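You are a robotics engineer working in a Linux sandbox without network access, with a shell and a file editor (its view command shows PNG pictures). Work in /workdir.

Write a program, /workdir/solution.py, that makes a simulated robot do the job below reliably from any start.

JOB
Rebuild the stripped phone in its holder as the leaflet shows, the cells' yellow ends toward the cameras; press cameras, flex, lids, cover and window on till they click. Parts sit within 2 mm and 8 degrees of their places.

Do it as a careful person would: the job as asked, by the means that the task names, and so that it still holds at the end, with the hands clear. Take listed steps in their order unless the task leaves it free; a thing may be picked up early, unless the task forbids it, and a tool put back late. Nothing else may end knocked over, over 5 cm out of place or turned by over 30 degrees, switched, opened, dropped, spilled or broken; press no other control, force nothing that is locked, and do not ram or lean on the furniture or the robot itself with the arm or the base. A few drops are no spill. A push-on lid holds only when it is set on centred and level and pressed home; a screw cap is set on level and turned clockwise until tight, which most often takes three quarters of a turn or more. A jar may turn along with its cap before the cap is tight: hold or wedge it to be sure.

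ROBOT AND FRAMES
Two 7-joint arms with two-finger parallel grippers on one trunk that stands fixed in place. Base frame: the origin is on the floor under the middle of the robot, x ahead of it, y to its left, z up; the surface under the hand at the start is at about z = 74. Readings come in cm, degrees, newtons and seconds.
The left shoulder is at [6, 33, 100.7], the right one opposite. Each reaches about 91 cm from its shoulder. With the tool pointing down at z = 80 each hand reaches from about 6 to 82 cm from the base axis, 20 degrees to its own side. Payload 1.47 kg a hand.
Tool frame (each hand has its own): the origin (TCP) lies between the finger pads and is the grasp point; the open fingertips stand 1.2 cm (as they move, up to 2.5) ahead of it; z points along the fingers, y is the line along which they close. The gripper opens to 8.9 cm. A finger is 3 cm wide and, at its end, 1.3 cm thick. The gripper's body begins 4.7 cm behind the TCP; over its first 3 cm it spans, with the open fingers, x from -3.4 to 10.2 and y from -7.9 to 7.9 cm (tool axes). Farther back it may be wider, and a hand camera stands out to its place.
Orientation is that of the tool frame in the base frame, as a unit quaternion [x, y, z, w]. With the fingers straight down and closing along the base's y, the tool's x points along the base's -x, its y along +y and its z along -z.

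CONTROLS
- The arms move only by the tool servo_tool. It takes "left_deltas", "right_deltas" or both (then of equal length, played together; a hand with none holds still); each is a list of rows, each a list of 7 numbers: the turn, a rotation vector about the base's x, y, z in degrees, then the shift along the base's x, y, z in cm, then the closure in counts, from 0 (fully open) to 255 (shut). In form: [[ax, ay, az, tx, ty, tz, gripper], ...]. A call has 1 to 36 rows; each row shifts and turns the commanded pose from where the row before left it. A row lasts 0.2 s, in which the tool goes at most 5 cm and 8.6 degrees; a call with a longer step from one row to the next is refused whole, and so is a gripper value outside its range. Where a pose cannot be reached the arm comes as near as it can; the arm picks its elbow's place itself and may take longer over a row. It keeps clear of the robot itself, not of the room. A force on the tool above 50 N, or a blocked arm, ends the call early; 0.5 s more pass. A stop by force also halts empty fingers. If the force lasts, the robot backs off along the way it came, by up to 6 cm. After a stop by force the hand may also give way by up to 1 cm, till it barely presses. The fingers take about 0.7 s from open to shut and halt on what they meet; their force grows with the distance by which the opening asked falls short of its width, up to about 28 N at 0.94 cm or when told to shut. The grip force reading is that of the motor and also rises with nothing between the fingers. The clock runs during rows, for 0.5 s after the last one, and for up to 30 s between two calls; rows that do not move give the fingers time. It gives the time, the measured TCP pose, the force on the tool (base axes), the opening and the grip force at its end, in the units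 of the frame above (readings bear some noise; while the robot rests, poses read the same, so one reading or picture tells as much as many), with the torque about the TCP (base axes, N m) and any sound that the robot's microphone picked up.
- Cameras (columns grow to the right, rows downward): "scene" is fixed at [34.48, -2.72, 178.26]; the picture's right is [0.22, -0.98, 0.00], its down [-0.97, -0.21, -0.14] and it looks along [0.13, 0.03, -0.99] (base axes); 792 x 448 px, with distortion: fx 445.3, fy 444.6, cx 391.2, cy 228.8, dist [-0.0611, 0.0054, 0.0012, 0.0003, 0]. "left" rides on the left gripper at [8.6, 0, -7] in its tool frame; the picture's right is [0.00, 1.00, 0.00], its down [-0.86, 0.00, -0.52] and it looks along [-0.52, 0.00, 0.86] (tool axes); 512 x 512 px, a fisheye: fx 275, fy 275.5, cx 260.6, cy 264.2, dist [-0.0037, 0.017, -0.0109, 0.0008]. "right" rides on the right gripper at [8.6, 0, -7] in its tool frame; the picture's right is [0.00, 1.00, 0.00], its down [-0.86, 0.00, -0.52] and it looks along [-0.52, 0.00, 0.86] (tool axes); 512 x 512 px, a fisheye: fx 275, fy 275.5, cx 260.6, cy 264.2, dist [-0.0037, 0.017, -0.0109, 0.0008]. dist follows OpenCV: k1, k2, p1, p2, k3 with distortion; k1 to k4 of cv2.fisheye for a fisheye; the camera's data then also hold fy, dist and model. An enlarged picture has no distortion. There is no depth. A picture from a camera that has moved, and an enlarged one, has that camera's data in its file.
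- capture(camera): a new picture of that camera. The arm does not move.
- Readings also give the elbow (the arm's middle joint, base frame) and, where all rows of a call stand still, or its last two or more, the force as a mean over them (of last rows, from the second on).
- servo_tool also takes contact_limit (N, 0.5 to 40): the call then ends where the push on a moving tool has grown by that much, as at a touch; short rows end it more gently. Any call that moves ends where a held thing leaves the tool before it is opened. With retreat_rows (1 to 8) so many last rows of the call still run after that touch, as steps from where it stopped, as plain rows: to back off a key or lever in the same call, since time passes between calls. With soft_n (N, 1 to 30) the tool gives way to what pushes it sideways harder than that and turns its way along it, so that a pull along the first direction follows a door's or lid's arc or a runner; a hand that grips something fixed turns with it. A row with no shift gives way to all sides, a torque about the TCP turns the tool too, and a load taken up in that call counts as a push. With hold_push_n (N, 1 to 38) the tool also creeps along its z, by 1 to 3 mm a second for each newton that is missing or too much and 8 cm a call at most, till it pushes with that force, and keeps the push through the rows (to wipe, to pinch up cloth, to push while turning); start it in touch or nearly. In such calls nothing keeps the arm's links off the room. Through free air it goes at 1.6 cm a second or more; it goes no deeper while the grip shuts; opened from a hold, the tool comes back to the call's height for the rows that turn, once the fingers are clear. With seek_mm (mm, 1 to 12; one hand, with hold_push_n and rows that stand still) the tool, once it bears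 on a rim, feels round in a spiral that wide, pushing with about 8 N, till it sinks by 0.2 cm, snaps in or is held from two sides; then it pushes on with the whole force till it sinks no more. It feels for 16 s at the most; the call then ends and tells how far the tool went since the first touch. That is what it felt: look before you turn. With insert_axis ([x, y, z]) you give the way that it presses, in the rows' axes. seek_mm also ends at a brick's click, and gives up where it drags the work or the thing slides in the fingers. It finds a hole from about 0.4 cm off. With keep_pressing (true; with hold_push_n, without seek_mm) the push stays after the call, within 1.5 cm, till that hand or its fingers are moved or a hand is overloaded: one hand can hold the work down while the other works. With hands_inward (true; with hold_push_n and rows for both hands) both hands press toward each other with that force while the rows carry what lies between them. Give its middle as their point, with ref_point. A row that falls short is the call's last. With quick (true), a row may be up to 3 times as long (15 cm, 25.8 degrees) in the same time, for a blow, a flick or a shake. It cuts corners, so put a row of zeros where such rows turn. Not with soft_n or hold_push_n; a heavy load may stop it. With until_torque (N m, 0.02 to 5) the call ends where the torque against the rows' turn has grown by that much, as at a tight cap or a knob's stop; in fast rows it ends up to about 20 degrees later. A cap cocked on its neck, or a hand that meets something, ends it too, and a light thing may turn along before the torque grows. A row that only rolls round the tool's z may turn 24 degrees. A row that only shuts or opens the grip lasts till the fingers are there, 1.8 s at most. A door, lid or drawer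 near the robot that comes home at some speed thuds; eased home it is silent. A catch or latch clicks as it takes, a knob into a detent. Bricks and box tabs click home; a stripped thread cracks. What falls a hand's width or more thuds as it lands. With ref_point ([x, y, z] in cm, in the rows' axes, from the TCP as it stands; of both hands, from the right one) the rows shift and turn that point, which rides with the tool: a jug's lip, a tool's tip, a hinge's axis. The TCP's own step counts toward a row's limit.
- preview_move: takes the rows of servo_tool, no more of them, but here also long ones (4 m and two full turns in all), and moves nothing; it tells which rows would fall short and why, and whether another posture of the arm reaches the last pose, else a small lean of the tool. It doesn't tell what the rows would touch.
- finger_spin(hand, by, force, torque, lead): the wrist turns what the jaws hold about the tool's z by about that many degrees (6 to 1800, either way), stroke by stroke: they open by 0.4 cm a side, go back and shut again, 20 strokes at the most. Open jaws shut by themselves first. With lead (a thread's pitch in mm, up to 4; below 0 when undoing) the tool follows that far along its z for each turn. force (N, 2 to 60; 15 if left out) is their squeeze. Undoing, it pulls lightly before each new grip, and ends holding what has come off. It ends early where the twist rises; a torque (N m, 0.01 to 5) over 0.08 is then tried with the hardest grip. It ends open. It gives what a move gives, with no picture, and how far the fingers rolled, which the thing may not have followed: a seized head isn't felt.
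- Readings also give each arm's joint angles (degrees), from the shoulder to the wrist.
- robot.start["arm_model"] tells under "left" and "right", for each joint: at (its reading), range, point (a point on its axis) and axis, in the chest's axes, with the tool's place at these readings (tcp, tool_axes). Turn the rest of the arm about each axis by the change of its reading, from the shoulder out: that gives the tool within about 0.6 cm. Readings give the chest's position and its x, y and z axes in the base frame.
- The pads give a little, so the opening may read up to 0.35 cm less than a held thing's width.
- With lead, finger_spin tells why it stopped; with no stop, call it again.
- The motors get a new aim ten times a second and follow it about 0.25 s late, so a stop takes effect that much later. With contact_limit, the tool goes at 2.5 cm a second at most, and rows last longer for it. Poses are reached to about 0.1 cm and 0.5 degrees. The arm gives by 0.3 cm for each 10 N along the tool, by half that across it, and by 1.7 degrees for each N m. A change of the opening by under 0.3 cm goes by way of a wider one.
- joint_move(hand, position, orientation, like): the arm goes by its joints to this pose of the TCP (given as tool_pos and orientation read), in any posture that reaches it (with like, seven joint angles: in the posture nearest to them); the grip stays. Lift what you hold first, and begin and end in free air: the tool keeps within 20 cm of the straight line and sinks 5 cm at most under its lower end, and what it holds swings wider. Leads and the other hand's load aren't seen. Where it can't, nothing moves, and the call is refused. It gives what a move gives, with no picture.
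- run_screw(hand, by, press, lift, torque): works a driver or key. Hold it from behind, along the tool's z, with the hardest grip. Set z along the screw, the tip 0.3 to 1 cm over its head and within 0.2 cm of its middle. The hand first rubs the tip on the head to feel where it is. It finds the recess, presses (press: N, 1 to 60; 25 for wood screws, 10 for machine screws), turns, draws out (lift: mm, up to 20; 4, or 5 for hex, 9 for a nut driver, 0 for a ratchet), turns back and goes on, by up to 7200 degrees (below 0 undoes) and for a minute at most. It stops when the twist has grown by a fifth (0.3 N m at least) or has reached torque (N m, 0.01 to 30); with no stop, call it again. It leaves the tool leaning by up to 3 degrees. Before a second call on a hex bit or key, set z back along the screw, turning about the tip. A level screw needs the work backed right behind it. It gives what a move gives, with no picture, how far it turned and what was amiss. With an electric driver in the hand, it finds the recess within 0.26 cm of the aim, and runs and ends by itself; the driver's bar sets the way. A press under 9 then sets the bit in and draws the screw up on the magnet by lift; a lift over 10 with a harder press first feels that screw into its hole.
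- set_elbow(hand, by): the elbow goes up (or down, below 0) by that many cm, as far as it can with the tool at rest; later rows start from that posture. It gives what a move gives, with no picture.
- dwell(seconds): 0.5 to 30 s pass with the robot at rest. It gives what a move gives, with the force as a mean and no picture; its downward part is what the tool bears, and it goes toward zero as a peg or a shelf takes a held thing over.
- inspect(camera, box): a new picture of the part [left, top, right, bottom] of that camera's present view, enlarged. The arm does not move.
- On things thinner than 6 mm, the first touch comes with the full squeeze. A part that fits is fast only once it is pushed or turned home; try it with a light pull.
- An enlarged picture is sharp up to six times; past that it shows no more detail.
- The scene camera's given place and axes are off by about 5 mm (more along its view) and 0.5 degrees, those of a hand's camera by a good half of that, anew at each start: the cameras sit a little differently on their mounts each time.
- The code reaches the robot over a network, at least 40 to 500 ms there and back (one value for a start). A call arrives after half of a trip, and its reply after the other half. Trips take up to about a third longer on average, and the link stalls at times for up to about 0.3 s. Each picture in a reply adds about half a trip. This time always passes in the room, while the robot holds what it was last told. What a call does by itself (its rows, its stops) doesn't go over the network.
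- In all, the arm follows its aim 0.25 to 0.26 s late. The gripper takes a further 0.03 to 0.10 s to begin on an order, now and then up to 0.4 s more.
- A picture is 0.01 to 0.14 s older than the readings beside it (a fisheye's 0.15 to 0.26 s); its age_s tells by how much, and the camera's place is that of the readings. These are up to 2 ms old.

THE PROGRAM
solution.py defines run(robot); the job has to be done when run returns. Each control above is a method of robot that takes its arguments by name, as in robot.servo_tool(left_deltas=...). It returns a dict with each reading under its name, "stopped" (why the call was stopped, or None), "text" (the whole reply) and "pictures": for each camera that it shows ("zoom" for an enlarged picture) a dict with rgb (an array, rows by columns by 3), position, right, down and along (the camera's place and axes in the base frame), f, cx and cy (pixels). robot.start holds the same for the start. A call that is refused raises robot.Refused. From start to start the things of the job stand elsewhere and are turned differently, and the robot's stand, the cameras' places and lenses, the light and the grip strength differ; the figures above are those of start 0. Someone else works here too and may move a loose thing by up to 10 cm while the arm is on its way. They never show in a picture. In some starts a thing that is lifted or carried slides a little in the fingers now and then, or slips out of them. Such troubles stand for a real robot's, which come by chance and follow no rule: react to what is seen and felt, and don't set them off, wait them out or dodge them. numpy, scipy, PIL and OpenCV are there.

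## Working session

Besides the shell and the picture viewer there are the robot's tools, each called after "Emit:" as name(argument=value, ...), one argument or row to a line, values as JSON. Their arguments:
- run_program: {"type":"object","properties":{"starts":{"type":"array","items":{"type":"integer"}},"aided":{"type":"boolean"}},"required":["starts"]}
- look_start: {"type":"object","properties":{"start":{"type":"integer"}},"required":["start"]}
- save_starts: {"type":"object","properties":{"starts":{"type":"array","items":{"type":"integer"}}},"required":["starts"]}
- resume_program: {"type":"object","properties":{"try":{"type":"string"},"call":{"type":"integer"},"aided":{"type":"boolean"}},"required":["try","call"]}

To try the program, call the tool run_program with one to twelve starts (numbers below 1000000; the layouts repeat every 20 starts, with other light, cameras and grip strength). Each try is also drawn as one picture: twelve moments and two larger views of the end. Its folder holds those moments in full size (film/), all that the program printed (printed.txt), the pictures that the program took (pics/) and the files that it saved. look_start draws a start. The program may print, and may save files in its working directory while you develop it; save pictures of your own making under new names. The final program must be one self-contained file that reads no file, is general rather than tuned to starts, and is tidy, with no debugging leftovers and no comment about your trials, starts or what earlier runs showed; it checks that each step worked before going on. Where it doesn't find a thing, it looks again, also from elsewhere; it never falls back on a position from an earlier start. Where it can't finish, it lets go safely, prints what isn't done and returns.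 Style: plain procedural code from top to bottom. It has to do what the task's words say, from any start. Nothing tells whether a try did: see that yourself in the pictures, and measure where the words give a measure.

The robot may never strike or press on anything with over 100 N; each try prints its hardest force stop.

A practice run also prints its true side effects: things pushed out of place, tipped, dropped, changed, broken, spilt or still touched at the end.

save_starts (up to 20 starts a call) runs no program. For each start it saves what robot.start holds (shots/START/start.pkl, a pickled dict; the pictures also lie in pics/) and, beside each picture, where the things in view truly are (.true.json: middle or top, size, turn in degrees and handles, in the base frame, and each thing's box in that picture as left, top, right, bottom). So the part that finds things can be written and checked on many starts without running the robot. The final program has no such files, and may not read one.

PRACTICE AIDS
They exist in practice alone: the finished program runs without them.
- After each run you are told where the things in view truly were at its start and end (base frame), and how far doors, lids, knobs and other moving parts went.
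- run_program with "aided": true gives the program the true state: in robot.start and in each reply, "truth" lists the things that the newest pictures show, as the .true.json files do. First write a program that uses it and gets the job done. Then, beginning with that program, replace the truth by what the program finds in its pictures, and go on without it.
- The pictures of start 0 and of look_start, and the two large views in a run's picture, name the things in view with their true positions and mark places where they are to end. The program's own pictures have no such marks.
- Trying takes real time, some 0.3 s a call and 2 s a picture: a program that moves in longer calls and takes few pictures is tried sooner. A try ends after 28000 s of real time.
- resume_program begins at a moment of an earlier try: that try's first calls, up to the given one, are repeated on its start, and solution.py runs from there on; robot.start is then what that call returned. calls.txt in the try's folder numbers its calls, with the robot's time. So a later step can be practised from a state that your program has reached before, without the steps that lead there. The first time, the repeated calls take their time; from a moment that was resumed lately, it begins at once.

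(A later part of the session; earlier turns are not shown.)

```bash
cd /workdir; ls; cat build.sh; wc -l src/*.py; cat src/a_head.py src/b_shapes.py
```

```text
__pycache__
an4.py
an5.py
ba.py
build.sh
calls.py
dev.py
ex1.py
ex2.py
ex3.py
ex4.py
ex5.py
ex6.py
ex7.py
exp1.py
exp2.py
exp3.py
exp4.py
gba.py
layouts.py
lib0.py
mont.py
pics
pics.py
replay.py
rough.py
rp.py
runs
sh.sh
shots
show.py
solution.py
src
start0
summ.py
t1.py
t10.py
t11.py
t12.py
t13.py
t14.py
t15.py
t16.py
t17.py
t18.py
t19.py
t2.py
t20.py
t21.py
t22.py
t23.py
t24.py
t25.py
t26.py
t27.py
t28.py
t29.py
t3.py
t30.py
t31.py
t32.py
t33.py
t4.py
t5.py
t6.py
t7.py
t8.py
t9.py
tape.py
tmp
traces.py
#!/bin/bash
# build.sh            -> final program
# build.sh dev [x.py] -> with tape, overrides and traces
cd /workdir
if [ "$1" = dev ]; then shift; cat src/*.py "$@" tape.py traces.py > solution.py; [ -n "$RESUME" ] && echo "RESUME = $RESUME" >> solution.py; else cat src/*.py > solution.py; fi
python3 -m py_compile solution.py && wc -l solution.py
   14 src/a_head.py
  131 src/b_shapes.py
  199 src/c_geometry.py
   99 src/d_fit.py
  182 src/e_search.py
  191 src/f_arm.py
  318 src/g_look.py
  202 src/h_handle.py
  137 src/i_place.py
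  151 src/j_run.py
 1624 total
"""Rebuild the stripped phone in its holder.

The hand cameras find the holder and the parts by matching shape models to the pictures. Each part
is gripped by its upper edge, lined up with its seat in pictures that show both, set down, pressed
where the job asks for it, and looked at again before the next one is fetched.

Lengths are in cm and angles in degrees. A pose is a 4 x 4 matrix. The phone's own frame has its
origin in the middle of its floor, x toward the cameras and z up.
"""
import cv2
import numpy as np
from scipy import ndimage, sparse
from scipy.spatial.transform import Rotation

# ---------------------------------------------------------------------------------------------
# What the things look like
# ---------------------------------------------------------------------------------------------

# A shape is a list of blocks: (x, y, length, width, corner radius, foot, top, colour). A block
# whose foot is at its top is a print. The first block is the body.
SHAPES = {
    "cell": [
        (0, 0, 5.4, 2.4, 0, 0.02, 0.55, "black"),
        (2.295, 0, 0.8, 2.4, 0, 0.55, 0.55, "yellow")],
    "front camera": [
        (0, 0, 0.9, 0.9, 0, 0.03, 0.5, "gold"),
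        (0, 0, 0.68, 0.68, 0.34, 0.5, 0.5, "ring"),
        (0, 0, 0.556, 0.556, 0.278, 0.5, 0.5, "glass"),
        (0, 0, 0.2, 0.2, 0.1, 0.5, 0.5, "lens")],
    "earpiece": [
        (0, 0, 0.8, 1.6, 0, 0.025, 0.5, "white"),
        (0, 0, 0.3, 1.1, 0, 0.5, 0.5, "black")],
    "usb board": [
        (0, 0, 1.9, 1.9, 0, 0, 0.15, "blue"),
        (0.65, -0.15, 0.4, 0.9, 0, 0.15, 0.15, "gold"),
        (-0.5, 0, 0.88, 0.98, 0.12, 0.15, 0.5, "silver")],
    "main board": [
        (0, 0, 2.6, 3.2, 0, 0, 0.15, "green"),
        (-1.0, 0.95, 0.4, 0.9, 0, 0.15, 0.15, "gold"),
        (0.2, -0.3, 1.38, 1.88, 0, 0.15, 0.545, "silver"),
        (0.2, -0.3, 1.2, 1.7, 0, 0.545, 0.545, "green"),
        (0.2, -0.05, 0.9, 0.9, 0, 0.545, 0.545, "black"),
        (0.2, -0.83, 0.7, 0.4, 0, 0.545, 0.545, "black")],
    "zoom camera": [
        (0, 0, 1.2, 1.2, 0, 0.03, 0.7, "silver"),
        (0, 0, 0.91, 0.91, 0.455, 0.7, 0.7, "ring"),
        (0, 0, 0.744, 0.744, 0.372, 0.7, 0.7, "glass"),
        (0, 0, 0.27, 0.27, 0.135, 0.7, 0.7, "lens")],
    "wide camera": [
        (0, 0, 1.5, 1.5, 0, 0, 0.7, "black"),
        (0, 0, 1.136, 1.136, 0.568, 0.7, 0.7, "ring"),
        (0, 0, 0.93, 0.93, 0.465, 0.7, 0.7, "glass"),
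        (0, 0, 0.34, 0.34, 0.17, 0.7, 0.7, "lens")],
    "motor": [
        (0, 0, 1.1, 1.1, 0.55, 0.035, 0.5, "silver"),
        (0, 0, 0.6, 0.6, 0.3, 0.5, 0.5, "gold")],
    "loudspeaker": [
        (0, 0, 1.9, 1.4, 0, 0, 0.5, "black"),
        (0, 0, 1.41, 1.0, 0, 0.5, 0.5, "red")],
    "flex": [
        (0, 0, 7.4, 1.0, 0, 0.5, 0.55, "orange")],
    "speaker lid": [
        (0, 0, 2.2, 1.7, 0.12, 0, 0.4, "silver"),
        *[(0.239 * k, 0, 0.097, 0.995, 0, 0.4, 0.4, "black") for k in range(-3, 4)]],
    "copper lid": [
        (0, 0, 1.7, 2.2, 0.12, 0.015, 0.45, "copper")],
    "cover": [
        (0, 0, 12.8, 5.9, 0.55, 0.03, 0.95, "teal"),
        (4.44, 1.81, 3.39, 1.68, 0, 0.95, 0.95, None)],
    "window": [
        (0, 0, 3.76, 2.08, 0.4, 0, 0.4, "black"),
        *[(x, 0, d, d, d / 2, 0.4, 0.4, colour) for x in (-0.85, 0.85)
          for d, colour in ((1.196, "ring"), (0.978, "glass"), (0.36, "lens"))]],
    "holder": [
        (0, 0, 16.0, 9.6, 0.1, -2.6, -1.55, "grey"),
        *[(x, 0, 1.05, 3.37, 0, -1.55, -0.2, "black") for x in (-6.97, 6.97)],
        (0, 0, 12.79, 5.89, 0.53, -0.15, 0, "grey"),
        *[(x, y, 0.526, 0.526, 0.263, -0.125, -0.12, "silver") for x in (-7, 7) for y in (-1, 1)]],
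    "rest": [
        (0, 0, 5.0, 16.0, 0, 0, 0.3, "sky"),
        (0, -5.8, 3.6, 1.8, 0, 0.3, 1.1, "sky"),
        (0, 0, 3.0, 2.6, 0, 0.3, 1.1, "sky"),
        (0, 5.8, 2.6, 3.0, 0, 0.3, 1.1, "sky")],
}

# The shades of each colour, from shadow to glare, in a picture balanced on the table's colour.
TABLE_COLOUR = np.array([165.0, 150.0, 120.0])
COLOURS = {
    "black": ((35, 34, 32), (105, 105, 103)),
    "glass": ((30, 29, 27), (200, 198, 188)),
    "lens": ((45, 53, 92), (65, 75, 117), (130, 134, 152), (200, 200, 203)),
    "ring": ((80, 79, 75), (225, 226, 222)),
    "grey": ((90, 95, 100), (200, 200, 205)),
    "silver": ((155, 152, 142), (255, 255, 250)),
    "white": ((185, 182, 170), (255, 252, 238)),
    "yellow": ((195, 160, 40), (216, 181, 45), (240, 215, 115)),
    "gold": ((150, 112, 30), (215, 172, 55), (230, 220, 120), (235, 237, 195)),
    "copper": ((155, 100, 55), (218, 160, 98), (225, 212, 158)),
    "orange": ((180, 100, 36), (220, 123, 43), (210, 155, 115)),
    "red": ((150, 45, 38), (200, 63, 54), (205, 110, 104)),
    "green": ((42, 90, 52), (55, 120, 68), (112, 143, 113)),
    "blue": ((40, 68, 125), (52, 86, 155), (100, 118, 160)),
    "teal": ((42, 108, 104), (62, 155, 150), (110, 170, 165)),
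    "sky": ((65, 115, 165), (100, 155, 210)),
    "table": ((115, 104, 83), (205, 187, 150)),
}

# Pockets in the phone's floor: x, y, length, width. Their walls have a lead-in.
POCKETS = {
    "left cell": (-0.95, 1.375, 5.46, 2.46),
    "right cell": (-0.95, -1.375, 5.46, 2.46),
    "front camera": (5.55, -2.05, 0.96, 0.96),
    "earpiece": (5.6, -0.2, 0.86, 1.66),
    "usb board": (-5.05, 0.15, 1.96, 1.96),
    "main board": (3.45, -0.95, 2.66, 3.26),
    "zoom camera": (3.55, 1.82, 1.26, 1.26),
    "wide camera": (5.25, 1.82, 1.56, 1.56),
    "motor": (-5.2, 2.0, 1.16, 1.16),
    "loudspeaker": (-5.05, -1.85, 1.96, 1.46),
}
WALL_UPRIGHT, WALL_TOP, WALL_LEAD = 0.137, 0.212, 0.12
FLOOR_HEIGHT = 2.6      # of the phone's floor over the table

# The leaflet's steps in their order: the part, and where its foot is to be.
SEATS = {
    "left cell": ("cell", (-0.95, 1.375, 0.02)),
    "right cell": ("cell", (-0.95, -1.375, 0.02)),
    **{name: (name, (*POCKETS[name][:2], 0.02)) for name in (
        "front camera", "earpiece", "usb board", "main board", "zoom camera", "wide camera", "motor", "loudspeaker")},
    "flex": ("flex", (-0.975, 0, 0.15)),
    "speaker lid": ("speaker lid", (-5.05, -1.85, 0.28)),
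    "copper lid": ("copper lid", (3.65, -1.25, 0.18)),
    "cover": ("cover", (0, 0, 0)),
    "window": ("window", (4.44, 1.81, 0.87)),
}
CLICKING = ("front camera", "zoom camera", "wide camera", "flex", "speaker lid", "copper lid", "cover", "window")

# Beside the holder's shape, the fingers must clear the pockets' walls and the tabs that fix it.
FIXTURES = [(0, 0, 12.8, 5.9, 0, 0, WALL_TOP, None), (0, 0, 2.4, 14.4, 0, -2.6, -2.3, None),
            (0, 0, 0.9, 12.9, 0, -2.6, -1.9, None)]

UP = np.array([0.0, 0.0, 1.0])
NONE = np.zeros(3)
```

```bash
cd /workdir; cat src/c_geometry.py src/d_fit.py
```

```text
# ---------------------------------------------------------------------------------------------
# Geometry
# ---------------------------------------------------------------------------------------------

def turn(vector):
    """The rotation matrix of a rotation vector in degrees."""
    return Rotation.from_rotvec(np.asarray(vector, float), degrees=True).as_matrix()


def turn_of(matrix):
    return Rotation.from_matrix(matrix[:3, :3]).as_rotvec(degrees=True)


def pose_at(place, yaw=0.0, axes=None):
    pose = np.eye(4)
    pose[:3, :3] = turn(UP * yaw) if axes is None else axes
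    pose[:3, 3] = place
    return pose


def shifted(pose, by):
    return pose_at(pose[:3, 3] + by, axes=pose[:3, :3])


def inverse(pose):
    return np.linalg.inv(pose)


def apply(pose, points):
    return np.asarray(points, float) @ pose[:3, :3].T + pose[:3, 3]


def yaw_of(pose):
    return np.degrees(np.arctan2(pose[1, 0] - pose[0, 1], pose[0, 0] + pose[1, 1]))


def tilt_of(pose):
    return np.degrees(np.arccos(np.clip(pose[2, 2], -1, 1)))


def wrap(angle, period=360.0):
    return (angle + period / 2) % period - period / 2


def unit(vectors):
    return vectors / (np.linalg.norm(vectors, axis=-1, keepdims=True) + 1e-12)


def outline(length, width, radius, step):
    """Points round a rectangle with rounded corners, each with its outward normal."""
    for k in range(4):
        out = turn(UP * 90 * k)[:, 0]
        along = np.cross(UP, out)
        reach, run = (length / 2, width / 2 - radius) if k % 2 == 0 else (width / 2, length / 2 - radius)
        count = int(round(2 * run / step))
        for i in range(count):
            yield out * reach + along * run * ((2 * i + 1) / count - 1), out
        count = int(round(radius * np.pi / 2 / step))
        for i in range(count):
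            normal = turn(UP * 90 * (i + 0.5) / count) @ out
            yield out * (reach - radius) + along * run + normal * radius, normal


def depth_in(block, points):
    """How far each point lies inside the block's outline; below zero outside it."""
    x, y, length, width, radius = block[:5]
    over = np.abs(np.asarray(points)[..., :2] - (x, y)) - (length / 2 - radius, width / 2 - radius)
    return radius - np.linalg.norm(np.maximum(over, 0), axis=-1) - np.minimum(over.max(-1), 0)


def edges_of(blocks, step):
    """Samples of a shape's edges, as an array [sample, field, xyz]. The fields: the point, its
    tangent, its outward normal, a face that must look toward the camera for the edge to show, one
    that must look away, and the change of colour outward where that is known."""
    rows = []
    for index, (x, y, length, width, radius, foot, top, colour) in enumerate(blocks):
        middle = np.array([x, y, 0.0])
        for point, out in outline(length, width, radius, min(step, max(length, width) / 3)):
            point, along = point + middle, np.cross(UP, out)
            under = [b for b in blocks[:index] if depth_in(b, point + 0.02 * out) > 0]
            change = NONE
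            if foot == top and not under:
                continue
            if foot == top and colour and {colour, under[-1][7]} & {"black", "glass", "green", "blue"}:
                change = unit(np.subtract(COLOURS[under[-1][7]][0], COLOURS[colour][0]))
            rows.append([point + UP * top, along, out, UP, NONE, change])
            if top - foot > 0.2:
                rows.append([point + UP * foot, along, out, out, NONE, NONE])
        if top - foot > 0.2 and radius == 0:
            for sx, sy in ((1, 1), (1, -1), (-1, 1), (-1, -1)):
                a, b = np.array([sx, 0.0, 0.0]), np.array([0.0, sy, 0.0])
                corner = middle + a * length / 2 + b * width / 2
                for z in np.arange(foot + step / 2, top, step):
                    rows.append([corner + UP * z, UP, b, a, b, NONE])
                    rows.append([corner + UP * z, UP, a, b, a, NONE])
    return np.array(rows)


def wall_edges(pocket):
    """Where the dark walls of an empty pocket meet its bright floor, seen from any side."""
    x, y, length, width = pocket
    darker = -unit(np.ones(3))
    rows = []
    for point, out in outline(length, width, 0, 0.2):
        along = np.cross(UP, out)
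        if abs(point @ along) > abs(along @ (length, width, 0)) / 2 - 0.15:
            continue
        point = point + (x, y, 0)
        lead = UP * WALL_LEAD - out * (WALL_TOP - WALL_UPRIGHT)
        rows.append([point, along, out, -out, NONE, darker])
        rows.append([point + UP * WALL_UPRIGHT, along, out, lead, -out, darker])
        rows.append([point + UP * WALL_TOP + out * WALL_LEAD, along, out, UP, lead, darker])
    return np.array(rows)


def moved_edges(edges, pose):
    edges = edges.copy()
    edges[:, :5] = edges[:, :5] @ pose[:3, :3].T
    edges[:, 0] += pose[:3, 3]
    return edges


def solids_of(blocks, pose, grow=0.0):
    """The blocks that have a height, as boxes: each a pose and half sizes."""
    return [(pose @ pose_at((x, y, (foot + top) / 2)),
             np.array([length - 0.6 * radius, width - 0.6 * radius, top - foot]) / 2 + grow)
            for x, y, length, width, radius, foot, top, _ in blocks if top > foot]


def passage(solid, points, rays):
    """Where the ray from each point enters the box and where it leaves, in lengths of the ray."""
    pose, half = solid
    start, rays = (points - pose[:3, 3]) @ pose[:3, :3], rays @ pose[:3, :3] + 1e-9
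    low, high = (-half - start) / rays, (half - start) / rays
    return np.minimum(low, high).max(-1), np.maximum(low, high).min(-1)


def hidden(points, eye, solids):
    """Which of the points lie behind one of the boxes as seen from the eye."""
    behind = np.zeros(len(points), bool)
    for solid in solids:
        enter, leave = passage(solid, points, eye - points)
        behind |= np.maximum(enter, 0) < leave
    return behind


def top_under(points, solids, table):
    """The height of the highest box, or else of the table, at all the points together."""
    points = points * (1, 1, 0)
    middle = points.mean(0)
    spread_, top = np.linalg.norm(points - middle, axis=1).max(), table
    for pose, half in solids:
        if np.linalg.norm(pose[:2, 3] - middle[:2]) < spread_ + np.linalg.norm(half):
            enter, leave = passage((pose, half), points, UP)
            top = leave[enter < leave].max(initial=top)
    return top


def grid(xs, ys):
    return np.array([(x, y, 0.0) for x in xs for y in ys])


def spots_of(blocks, size):
    """Points well inside the patches of a shape's upper side, and the colour of each."""
    points, colours = [], []
    for index, block in enumerate(blocks):
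        x, y, length, width, _, _, top, colour = block
        share = np.linspace(-0.5, 0.5, 25)
        grid = np.array([(x + a * length, y + b * width, top) for a in share for b in share])
        room = np.min([depth_in(block, grid)] + [-depth_in(b, grid) for b in blocks[index + 1:]], axis=0)
        grid = grid[room >= min(0.75 * room.max(), size / 12)]
        if colour is None or room.max() < 0.045 or colour == "ring":
            continue
        chosen = [grid[0]]
        while len(chosen) < 20:
            gaps = np.linalg.norm(grid[:, None] - chosen, axis=2).min(1)
            if gaps.max() < size / 10:
                break
            chosen.append(grid[gaps.argmax()])
        points += chosen
        colours += [list(COLOURS).index(colour)] * len(chosen)
    return np.array(points), np.array(colours)


def model_of(blocks):
    size = min(np.sqrt(blocks[0][2] * blocks[0][3]), 5.0)
    points, colours = spots_of(blocks, size)
    return dict(blocks=blocks, size=size, radius=np.hypot(*blocks[0][2:4]) / 2,
                height=max(b[6] for b in blocks), edges=edges_of(blocks, min(size / 10, 0.3)),
                spots=points, colours=colours)


MODELS = {name: model_of(blocks) for name, blocks in SHAPES.items()}
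WALLS = {seat: wall_edges(pocket) for seat, pocket in POCKETS.items()}
FLOOR_EDGES = edges_of(SHAPES["holder"][3:], 0.15)
HOLDER_EDGES = np.concatenate([edges_of(SHAPES["holder"][:3], 0.5), FLOOR_EDGES])
MODELS["holder"]["edges"] = np.concatenate([MODELS["holder"]["edges"], *WALLS.values()])


# ---------------------------------------------------------------------------------------------
# Measuring a pose in a picture
# ---------------------------------------------------------------------------------------------
# A view is a dict: rgb (balanced on the table's colour), the camera's pose, f, the centre, the
# hand's pose, and boxes round its fingers.

FINE = np.array([0.15, 0.1, 0.06, 0.04, 0.03])      # how far to look for an edge, round by round


def project(view, points):
    """The pixels of the points, and how many pixels a cm is there."""
    local = (np.asarray(points, float) - view["pose"][:3, 3]) @ view["pose"][:3, :3]
    scale = view["f"] / np.maximum(local[..., 2], 1e-3)
    return local[..., :2] * scale[..., None] + view["centre"], scale


def in_picture(view, pixels, margin=2):
    return ((pixels > margin) & (pixels < np.array(view["rgb"].shape[1::-1]) - 1 - margin)).all(-1)


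def sample(image, pixels):
    pixels = pixels.astype(np.float32)
    return cv2.remap(image, pixels[..., 0], pixels[..., 1], cv2.INTER_LINEAR, borderMode=cv2.BORDER_REPLICATE)


def visible_edges(view, edges, pose, blocks, solids):
    """Those of a thing's edge samples that the view shows when the thing is at the pose."""
    placed = moved_edges(edges, pose)
    eye = view["pose"][:3, 3]
    sight = unit(eye - placed[:, 0])
    shown = ((placed[:, 3] * sight).sum(1) > 0.03) & ((placed[:, 4] * sight).sum(1) <= 0)
    shown &= in_picture(view, project(view, placed[:, 0])[0], 4)
    shown[shown] = ~hidden(placed[shown, 0], eye, solids_of(blocks, pose, -0.02) + view["fingers"] + list(solids))
    return edges[shown]


def find_edges(view, placed, reach):
    """Look across each edge sample, up to reach cm, for the picture's edge. Gives the pixels
    found, the directions looked along and the strength of what was found."""
    pixels, scale = project(view, placed[:, 0])
    along = unit(project(view, placed[:, 0] + 0.01 * placed[:, 1])[0] - pixels)
    across = along[:, ::-1] * (1, -1)
    across *= np.sign(((project(view, placed[:, 0] + 0.01 * placed[:, 2])[0] - pixels) * across).sum(1))[:, None]
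    span = max(reach * np.median(scale), 2.0)
    step = max(0.5, span / 14)
    offsets = np.arange(-int(span / step) - 2, int(span / step) + 3) * step
    line = pixels[:, None] + offsets[:, None] * across[:, None]
    side = along[:, None] * np.clip(0.02 * np.median(scale), 0.6, 2.0)
    profile = sum(sample(view["rgb"], line + k * side) for k in (-1, 0, 1)) / 3
    slope = ndimage.gaussian_filter1d(profile, max(0.8, 0.8 / step), axis=1, order=1, mode="nearest") / step
    known = np.abs(placed[:, 5]).sum(1) > 0
    strength = np.where(known[:, None], (slope * placed[:, None, 5]).sum(2), np.linalg.norm(slope, axis=2))
    peak = (strength[:, 1:-1] >= strength[:, :-2]) & (strength[:, 1:-1] > strength[:, 2:])
    merit = peak * np.sqrt(np.maximum(strength[:, 1:-1], 0)) * np.exp(-0.7 * (offsets[1:-1] / span) ** 2)
    best, row = merit.argmax(1) + 1, np.arange(len(placed))
    a, b, c = strength[row, best - 1], strength[row, best], strength[row, best + 1]
    offset = offsets[best] + step * np.clip((a - c) / (2 * (a - 2 * b + c) - 1e-9), -0.5, 0.5)
    return pixels + offset[:, None] * across, across, np.where(merit.max(1) > 0, b * max(step, 1.0), 0)


def pull_of(view, shown, pose, edge, reach, faint):
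    """What a view's edges ask of the pose, as normal equations, and how well each sample agrees."""
    found, across, strength = edge
    points = apply(pose, shown[:, 0])
    pixels, scale = project(view, points)
    miss = ((found - pixels) * across).sum(1) / scale
    back = -((pixels - view["centre"]) * across).sum(1) / view["f"]
    pull = np.c_[across, back] @ view["pose"][:3, :3].T
    slopes = np.c_[pull, np.radians(np.cross(points - pose[:3, 3], pull))]
    trust, spread = strength ** 2 / (strength ** 2 + faint ** 2), np.maximum(reach / 3, 0.4 / scale)
    weight = trust / (1 + (miss / spread) ** 2) * 20 / len(shown) / np.maximum(spread / 2, 0.01) ** 2
    agreement = trust * np.exp(-0.5 * (miss / np.maximum(0.025, 0.8 / scale)) ** 2)
    return slopes.T * weight @ slopes, slopes.T @ (weight * miss), agreement.mean()


def fit(views, edges, blocks, pose, doubt, reaches, solids=(), prior=None, faint=3.0):
    """Move the pose till the edges lie on those of the views. doubt is how far it may be from the
    prior: three lengths and three angles, in the base's axes. An edge as weak as faint counts
    half. Gives the pose and the share of the visible edges that the views bear out."""
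    prior, stiff, share = pose if prior is None else prior, 1 / np.square(doubt), 0.0
    for reach in reaches:
        shown = [(view, visible_edges(view, edges, pose, blocks, solids)) for view in views]
        shown = [(view, own, find_edges(view, moved_edges(own, pose), reach)) for view, own in shown if len(own) >= 8]
        if not shown:
            return pose, 0.0
        for _ in range(3):
            matrices, vectors, shares = zip(*(pull_of(view, own, pose, edge, reach, faint) for view, own, edge in shown))
            off = np.r_[prior[:3, 3] - pose[:3, 3], turn_of(prior @ inverse(pose))]
            change = np.linalg.solve(sum(matrices) + np.diag(stiff), sum(vectors) + stiff * off)
            pose, share = pose_at(pose[:3, 3] + change[:3], axes=turn(change[3:]) @ pose[:3, :3]), np.mean(shares)
    return pose, share


def fit_among(views, edges, blocks, pose, doubt, solids, shifts):
    """Fit where other edges run close by: from each of the shifts, and keep the best."""
    fits = [fit(views, edges, blocks, shifted(pose, shift), doubt, FINE[1:4], solids, pose, faint=10.0) for shift in shifts]
    return fit(views, edges, blocks, max(fits, key=lambda found: found[1])[0], doubt, FINE[2:], solids, pose)
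```

```bash
cd /workdir; cat src/e_search.py src/f_arm.py
```

```text
# ---------------------------------------------------------------------------------------------
# Finding a thing in a picture
# ---------------------------------------------------------------------------------------------

DIRECTIONS = 8          # of edges, over half a turn
GLOSSY = ("glass", "lens", "gold")
SYMMETRY = {"cell": 360, "usb board": 360, "main board": 360, "cover": 360, "holder": 360, "rest": 360,
            "front camera": 90, "zoom camera": 90, "wide camera": 90, "motor": 1}


def period_of(name):
    """The turn after which the thing looks and fits the same."""
    return SYMMETRY.get(name, 180)


def colour_table():
    """How well each of 32 x 32 x 32 colours goes with each named colour."""
    def opponent(rgb):
        light = np.mean(rgb, axis=-1) + 40.0
        red, green, blue = np.moveaxis(np.asarray(rgb, float), -1, 0)
        return np.stack([np.log(light) / 0.16, (red - green) / light / 0.085, ((red + green) / 2 - blue) / light / 0.11], -1)

    cube = opponent(np.moveaxis(np.mgrid[4:256:8, 4:256:8, 4:256:8], 0, -1).reshape(-1, 3))
    table = []
    for name, shades in COLOURS.items():
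        line = opponent(np.concatenate([np.linspace(a, b, 12) for a, b in zip(shades, shades[1:])]))
        usual = np.linspace(1.25, 0.5 if name in GLOSSY else 1.0, len(line)).clip(0, 1)
        table.append(np.max([w / (1 + np.square(cube - shade).sum(1) / 3) ** 2 for w, shade in zip(usual, line)], axis=0))
    return np.round(255 * np.array(table)).astype(np.uint8)


LIKENESS = colour_table()


def colour_index(rgb):
    level = np.clip(rgb, 0, 255).astype(np.int32) >> 3
    return (level[..., 0] << 10) + (level[..., 1] << 5) + level[..., 2]


def on_plane(view, pixels, z):
    """Where the rays through the pixels meet the level z."""
    flat = (np.asarray(pixels, float) - view["centre"]) / view["f"]
    rays = np.concatenate([flat, np.ones_like(flat[..., :1])], -1) @ view["pose"][:3, :3].T
    eye = view["pose"][:3, 3]
    return eye + rays * (z - eye[2]) / np.minimum(rays[..., 2:], -0.2)


def plan_of(view, z, low, high):
    """A rectangle of the level z as seen from straight above: its edges and its colours."""
    middle = np.r_[(low + high) / 2, z]
    scale = project(view, middle)[1]
    pitch = 0.05 if scale > 10 else 0.1
    size = np.maximum(((high - low) / pitch).astype(int), 8)
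    corners = np.array([(0, 0), (1, 0), (1, 1), (0, 1)]) * size
    pixels = project(view, np.c_[low + corners * pitch, np.full(4, z)])[0]
    warp = cv2.getPerspectiveTransform(pixels.astype(np.float32), corners[:, ::-1].astype(np.float32))
    shape = (int(size[1]), int(size[0]))
    soft = cv2.GaussianBlur(view["rgb"], (0, 0), max(0.35 * pitch * scale, 0.3))
    rgb = cv2.warpPerspective(soft, warp, shape, borderMode=cv2.BORDER_REPLICATE)
    seen = cv2.warpPerspective(np.ones(soft.shape[:2], np.uint8), warp, shape, flags=cv2.INTER_NEAREST)
    dx, dy = (cv2.Sobel(rgb, cv2.CV_32F, a, 1 - a, scale=1 / 8) for a in (0, 1))
    xx, yy, xy = (np.einsum("ijk,ijk->ij", a, b) for a, b in ((dx, dx), (dy, dy), (dx, dy)))
    power = (xx + yy) * np.float32(max(1.0, 1 / (pitch * scale)) ** 2)
    heading = (cv2.phase(xx - yy, 2 * xy) * np.float32(256 / (2 * np.pi))).astype(np.uint8)
    return dict(view=view, corner=np.r_[low, z], middle=middle, pitch=pitch, seen=seen, heading=heading,
                strong=(255 * power / (power + 120)).astype(np.uint8) * seen, colour=colour_index(rgb), layers={})


def plan_round(view, middle, half):
    return plan_of(view, middle[2], middle[:2] - half, middle[:2] + half)


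def busy_plans(view, z, low, high):
    """A plan for each patch within the bounds that shows more than bare table."""
    soft = cv2.GaussianBlur(view["rgb"], (0, 0), 1.0)
    rough = cv2.morphologyEx(soft, cv2.MORPH_GRADIENT, np.ones((3, 3), np.uint8)).max(2) > 16
    _, labels = cv2.connectedComponents(cv2.dilate(rough.astype(np.uint8), np.ones((7, 7), np.uint8)))
    for index, window in enumerate(ndimage.find_objects(labels)):
        pixels = np.argwhere(labels[window] == index + 1)[::5, ::-1] + (window[1].start, window[0].start)
        places = on_plane(view, pixels, z)[:, :2]
        places = places[((places > low) & (places < high)).all(1)]
        if len(places) > 20:
            yield plan_of(view, z, places.min(0) - 0.4, places.max(0) + 0.4)


def layer_of(plan, factor, index):
    """One direction of edges, or one colour, on a coarser grid; each cell holds the best near it."""
    if (factor, index) not in plan["layers"]:
        if index < DIRECTIONS:
            suits = np.maximum(np.cos(2 * np.pi * (np.arange(256) / 256 - index / DIRECTIONS)), 0) ** 2
            layer = cv2.multiply(plan["strong"], cv2.LUT(plan["heading"], (255 * suits).astype(np.uint8)), scale=1 / 255)
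        else:
            layer = LIKENESS[index - DIRECTIONS].take(plan["colour"]) * plan["seen"]
        wide = 1 + (factor * 3 // 4 if index < DIRECTIONS else factor // 2) * 2
        layer = cv2.dilate(cv2.blur(layer, (1 + factor // 8 * 2,) * 2), np.ones((wide, wide), np.uint8))
        plan["layers"][factor, index] = cv2.blur(layer, (factor + 1, factor + 1))[::factor, ::factor].copy()
    return plan["layers"][factor, index]


def guesses(name, tilts, step):
    """Orientations to try for a thing."""
    period = period_of(name)
    yaws = np.linspace(0, period, int(np.ceil(period / step)), endpoint=False)
    leans = [(tilt * np.cos(a), tilt * np.sin(a), 0) for tilt in tilts
             for a in np.linspace(0, 2 * np.pi, 1 + int(2.2 * np.sqrt(tilt)), endpoint=False)]
    return (turn(leans)[:, None] @ turn(yaws[:, None] * UP)).reshape(-1, 3, 3)


def templates(model, axes, sight, pitch, margin, shape):
    """For each orientation, the cells of the maps where the thing's edges and colours would show
    when its top's middle is at a given cell. Gives the cells' offsets and a sparse weighting."""
    edges, top = model["edges"], UP * model["height"]

    def flatten(points):
        points = np.einsum("tij,mj->tmi", axes, points)
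        return (points - sight * points[..., 2:] / sight[2])[..., :2]

    tangents = flatten(edges[:, 1])
    direction = np.round((np.arctan2(tangents[..., 1], tangents[..., 0]) / np.pi + 0.5) * DIRECTIONS) % DIRECTIONS
    facing = np.einsum("tij,i->tj", axes, sight)
    shown = (facing @ edges[:, 3].T > 0.2) & (facing @ edges[:, 4].T <= 0)
    _, colours, counts = np.unique(model["colours"], return_inverse=True, return_counts=True)
    by_colour = 1 / counts[colours] / len(counts)
    cells = np.round(flatten(np.r_[edges[:, 0], model["spots"]] - top) / pitch).clip(-margin, margin)
    layer = np.c_[direction, np.tile(colours + DIRECTIONS, (len(axes), 1))]
    offsets = ((layer * shape[1] + cells[..., 0]) * shape[2] + cells[..., 1]).astype(int)
    weights = np.c_[shown / (shown.sum(1, keepdims=True) + 1e-9), np.tile(by_colour, (len(axes), 1))]
    weights *= facing[:, 2:] > 0.3
    rows = 2 * np.arange(len(axes))[:, None] + (np.arange(offsets.shape[1]) >= len(edges))
    used, columns = np.unique(offsets, return_inverse=True)
    return used, sparse.csr_matrix((weights.ravel().astype(np.float32), (rows.ravel(), columns.ravel())))


def rough_poses(plan, name, tilts=(0,), count=3, allowed=None):
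    """The best few matches of a thing's model in the plan, each with its merit."""
    model = MODELS[name]
    factor = 2 ** int(np.clip(np.log2(model["size"] / 9 / plan["pitch"]), 1, 4))
    pitch = plan["pitch"] * factor
    margin = int(model["radius"] * 1.6 / pitch) + 2
    near = np.ones((int(2 * model["radius"] / pitch) | 1,) * 2, np.uint8)
    colours = [layer_of(plan, factor, DIRECTIONS + c) for c in np.unique(model["colours"])]
    likely = np.all([cv2.dilate(layer, near) > 60 for layer in colours], axis=0)
    if not likely.any() or np.hypot(*likely.shape) * pitch < 1.5 * model["radius"]:
        return []
    maps = np.array([layer_of(plan, factor, k) for k in range(DIRECTIONS)] + colours)
    cells = np.argwhere(likely & (cv2.blur(maps[:DIRECTIONS].max(0), near.shape) > 25))
    if allowed is not None:
        cells = cells[allowed(plan["corner"][:2] + cells * pitch)]
    if not len(cells):
        return []
    maps = np.pad(maps, ((0, 0), (margin, margin), (margin, margin))) / np.float32(255)
    axes = guesses(name, tilts, min(12.0, np.degrees(1.4 * pitch / model["radius"])))
    sight = unit(plan["view"]["pose"][:3, 3] - plan["middle"])
    used, weighting = templates(model, axes, sight, pitch, margin, maps.shape)
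    starts = (cells[:, 0] + margin) * maps.shape[2] + cells[:, 1] + margin
    merit, which = [], []
    for chunk in np.array_split(starts, 1 + len(starts) * len(used) // 300000):
        sums = weighting @ maps.ravel()[used[:, None] + chunk]
        both = sums[0::2] * sums[1::2]
        merit.append(both.max(0))
        which.append(both.argmax(0))
    merit, which = np.concatenate(merit), np.concatenate(which)
    found = []
    while len(found) < count and merit.max() > 0.2:
        best = merit.argmax()
        top = plan["corner"] + np.r_[cells[best] * pitch, 0]
        found.append((merit[best], pose_at(top - axes[which[best]][:, 2] * model["height"], axes=axes[which[best]])))
        merit[np.linalg.norm(cells - cells[best], axis=1) * pitch < 0.3 * model["size"]] = 0
    return found


def colour_match(view, model, pose, solids=()):
    """How well the picture's colours go with the thing's, from 0 to 1."""
    points = apply(pose, model["spots"])
    pixels = project(view, points)[0]
    solids = solids_of(model["blocks"], pose, -0.02) + view["fingers"] + list(solids)
    shown = in_picture(view, pixels) & ~hidden(points, view["pose"][:3, 3], solids)
    like = LIKENESS[model["colours"], colour_index(sample(view["rgb"], pixels[None])[0])] / 255
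    each = [like[shown & (model["colours"] == c)].mean() for c in np.unique(model["colours"][shown])]
    return np.prod(each) ** (1 / len(each)) if each else 0.0


# ---------------------------------------------------------------------------------------------
# The arms
# ---------------------------------------------------------------------------------------------
# A hand's pose is its tool's, turned so that z points up and the camera sits at -x. The fingers
# close along y.

FLIP = np.diag([-1.0, 1.0, -1.0, 1.0])
CAMERA = FLIP @ pose_at((8.6, 0, -7), axes=turn((0, -31.16, 0)) @ turn((0, 0, 90)))
SHOULDER = np.array([6.0, 33.0, 100.7])
UPPER_ARM, FOREARM, WRIST_OUT, WRIST_UP = 29.77, 35.12, 7.6, 24.7
ELBOW_OFFSETS = (10.16, 22.91)      # the second and fourth joints' zeros against straight links
OPENING, FINGER_WIDTH, FINGER_THICKNESS = 8.89, 3.0, 1.3


def tip_drop(width):
    """How far the fingertips stand below the hand's origin: they swing on links."""
    return np.sqrt(5.5 ** 2 - (width / 2 - 0.9) ** 2) - 3.0


def finger_solids(pose, width):
    """Boxes round the fingers, as far as they hide things from the hand's camera."""
    blocks = [(0, side * (width / 2 + thick / 2 + 0.03), 3.1, thick, 0, rise - tip_drop(width), 3.0, None)
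              for side in (-1, 1) for thick, rise in ((0.9, 0.05), (1.4, 1.5), (3.0, 3.5))]
    return solids_of(blocks, pose)


def tool_pose(reply, name):
    axes = Rotation.from_quat(reply[name + "_orientation"]).as_matrix()
    return pose_at(reply[name + "_tool_pos"], axes=axes) @ FLIP


def new_hand(start, name):
    return dict(name=name, side=1 if name == "left" else -1, aim=tool_pose(start, name), asked=OPENING,
                reading=start, lens=start["pictures"][name], mount=CAMERA, gain=np.ones(3, np.float32))


def posture(hand, pose):
    """The joint angles that bring the hand to the pose with the elbow up in the plane of the arm.
    None where the pose is out of reach."""
    side = hand["side"]
    x, y, z = apply(pose, UP * WRIST_UP) - SHOULDER * (1, side, 1)
    heading, out = np.degrees(np.arctan2(y, x)), np.hypot(x, y) - WRIST_OUT
    span = np.hypot(out, z)
    if out < 14 or span > UPPER_ARM + FOREARM - 0.8:
        return None
    lift = np.degrees(np.arctan2(out, z) - np.arccos((UPPER_ARM ** 2 + span ** 2 - FOREARM ** 2) / (2 * UPPER_ARM * span)))
    bend = 180 - np.degrees(np.arccos((UPPER_ARM ** 2 + FOREARM ** 2 - span ** 2) / (2 * UPPER_ARM * FOREARM)))
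    second, fourth = lift - ELBOW_OFFSETS[0], bend + ELBOW_OFFSETS[1]
    return np.array([-side * heading, second, 0, fourth, 0, 180 - second - fourth, wrap(side * (yaw_of(pose) - heading) - 180)])


def elbow_clear(job, hand, joints):
    """Whether the elbow keeps off the wall on the right at all of these joint angles."""
    first, second = np.radians(np.transpose(joints)[:2])
    y = hand["side"] * (SHOULDER[1] - UPPER_ARM * np.sin(second + np.radians(ELBOW_OFFSETS[0])) * np.sin(first))
    return np.min(y) > job["holder"][1, 3] - 35.3


def within_reach(job, hand, pose):
    """Whether the arm gets there without a wrung wrist, and without the elbow, the hand or the
    camera standing out toward the wall on the right or the leaflet behind the work."""
    joints = posture(hand, pose)
    if joints is None or abs(joints[6]) > 160 or not elbow_clear(job, hand, joints):
        return False
    camera, place = apply(pose, CAMERA[:3, 3]) - job["holder"][:3, 3], (pose - job["holder"])[:3, 3]
    return camera[0] < max(21, place[0] + 3) and min(camera[1], place[1] - 3) > -40


def touched(reply):
    return "row's line" in str(reply["stopped"])


def width_of(hand):
    return hand["reading"][hand["name"] + "_width"]


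def arrived(job, hand, reply, goal):
    """Note any click, and where the hand is now aimed: after a touch, on the line it followed."""
    job["clicks"] += any(sound in str(reply.get("heard")) for sound in ("snap", "click"))
    read = tool_pose(reply, hand["name"])
    if touched(reply):
        way = unit((goal - hand["aim"])[:3, 3])
        goal = shifted(goal, way * (way @ (read - goal)[:3, 3]))
    elif reply["stopped"]:
        goal = read
    hand.update(reading=reply, aim=goal)
    return reply


def move(job, hand, goal=None, width=None, step=3.0, rest=1, wait=0, **options):
    """Go straight to the goal and ask the fingers for the width; wait and rest are the rows that
    stand still before and after."""
    goal = hand["aim"] if goal is None else goal
    before = 255 * (1 - hand["asked"] / OPENING)
    hand["asked"] = hand["asked"] if width is None else float(np.clip(width, 0, OPENING))
    closure = 255 * (1 - hand["asked"] / OPENING)
    change = np.r_[turn_of(goal @ inverse(hand["aim"])), goal[:3, 3] - hand["aim"][:3, 3]]
    count = int(np.clip(np.ceil(max(np.linalg.norm(change[:3]) / 6, np.linalg.norm(change[3:]) / step)), 1, 36 - rest - wait))
    still = [0.0] * 6
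    rows = [[*still, before]] * wait + [[*(change / count).tolist(), closure]] * count + [[*still, closure]] * rest
    reply = job["robot"].servo_tool(**{hand["name"] + "_deltas": rows}, **options)
    return arrived(job, hand, reply, goal)


def swing(job, hand, goal):
    """Go to the goal by the joints. Gives why the hand did not get there, if it did not."""
    try:
        reply = job["robot"].joint_move(
            hand=hand["name"], position=goal[:3, 3].tolist(), like=posture(hand, goal).tolist(),
            orientation=Rotation.from_matrix((goal @ FLIP)[:3, :3]).as_quat().tolist())
    except job["robot"].Refused as refusal:
        return str(refusal)
    return arrived(job, hand, reply, goal)["stopped"]


def at_height(pose, z):
    return shifted(pose, UP * (z - pose[2, 3]))


def travel_height(job):
    """The height of the hand at which what it holds clears the phone."""
    return job["holder"][2, 3] + 5.0


def rise(job, hand, width=None):
    if hand["aim"][2, 3] < travel_height(job) - 1.0 or width is not None:
        return move(job, hand, at_height(hand["aim"], max(travel_height(job), hand["aim"][2, 3])), width, rest=0)


def park(job, hand):
    """Lift the hand and put it aside, out of the other's way."""
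    if job["busy"] is hand:
        job["busy"] = None
        rise(job, hand)
        swing(job, hand, inner_pose(job, hand, shifted(hand["aim"], UP * 3)))
    swing(job, hand, pose_at((32, 58, 104), 180) if hand["side"] > 0 else pose_at((45, -34, 104), -90))


def inner_pose(job, hand, pose):
    """The nearest pose in the open middle of the table, with the arm half stretched and the wrist
    turned about the same."""
    middle, shoulder = job["holder"][:2, 3], SHOULDER[:2] * (1, hand["side"])
    out = np.clip(pose[:2, 3], middle + (-50, -26), middle + (10, 28)) - shoulder
    place = shoulder + unit(out) * np.clip(np.linalg.norm(out), 40, 64)
    inner = pose_at(np.r_[place, pose[2, 3]], yaw_of(pose))
    there, here = posture(hand, inner), posture(hand, pose)
    roll = here[6] if here is not None and abs(here[6]) > 110 else there[6]
    return inner @ pose_at(NONE, hand["side"] * wrap(roll - there[6]))


def travel(job, hand, goal):
    """Bring the hand through free air to the goal: by way of the middle of the table where the
    wrist has far to turn or the elbow would swing out. Gives why it stopped, if it did."""
    if job["busy"] not in (None, hand):
        park(job, job["busy"])
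    job["busy"] = hand
    reply = rise(job, hand)
    if reply and reply["stopped"]:
        return reply["stopped"]
    legs, here, there = [goal], posture(hand, hand["aim"]), posture(hand, goal)
    if here is None or abs(here[6] - there[6]) > 45 or not elbow_clear(job, hand, np.linspace(here, there, 9)):
        legs = [inner_pose(job, hand, hand["aim"]), inner_pose(job, hand, goal), goal]
    for leg in legs:
        near = np.linalg.norm(leg[:3, 3] - goal[:3, 3]) < 1 or np.linalg.norm(leg[:3, 3] - hand["aim"][:3, 3]) < 1
        if leg is goal or not near:
            stopped = swing(job, hand, leg)
            if stopped:
                return stopped


def picture_of(job, hand, box):
    """An enlarged view from the hand's camera."""
    picture = job["robot"].inspect(camera=hand["name"], box=[int(v) for v in box])["pictures"]["zoom"]
    axes = Rotation.from_matrix(np.transpose([picture[k] for k in ("right", "down", "along")])).as_matrix()
    told, read = pose_at(picture["position"], axes=axes) @ inverse(CAMERA), tool_pose(hand["reading"], hand["name"])
    pose = pose_at((told + read)[:3, 3] / 2, axes=turn(turn_of(told @ inverse(read)) / 2) @ read[:3, :3])
    return dict(rgb=picture["rgb"] * hand["gain"], pose=pose @ hand["mount"], f=picture["f"], hand=pose,
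                centre=np.array([picture["cx"], picture["cy"]]), fingers=finger_solids(pose, width_of(hand)))


def look_at(job, hand, middle, radius):
    """An enlarged view of what lies within the radius of a point."""
    lens, size = hand["lens"], hand["lens"]["rgb"].shape[0]
    x, y, z = apply(inverse(hand["aim"] @ hand["mount"]), middle)
    off = np.hypot(x, y) + 1e-6
    pixel = np.array([lens["cx"], lens["cy"]]) + lens["f"] * np.arctan2(off, z) * np.array([x, y]) / off
    half = int(np.clip(lens["f"] * np.arctan2(radius, np.hypot(off, z)), 42, 150))
    corner = np.clip(pixel - half, 0, size - 2 * half).astype(int)
    return picture_of(job, hand, (*corner, *(corner + 2 * half)))
```

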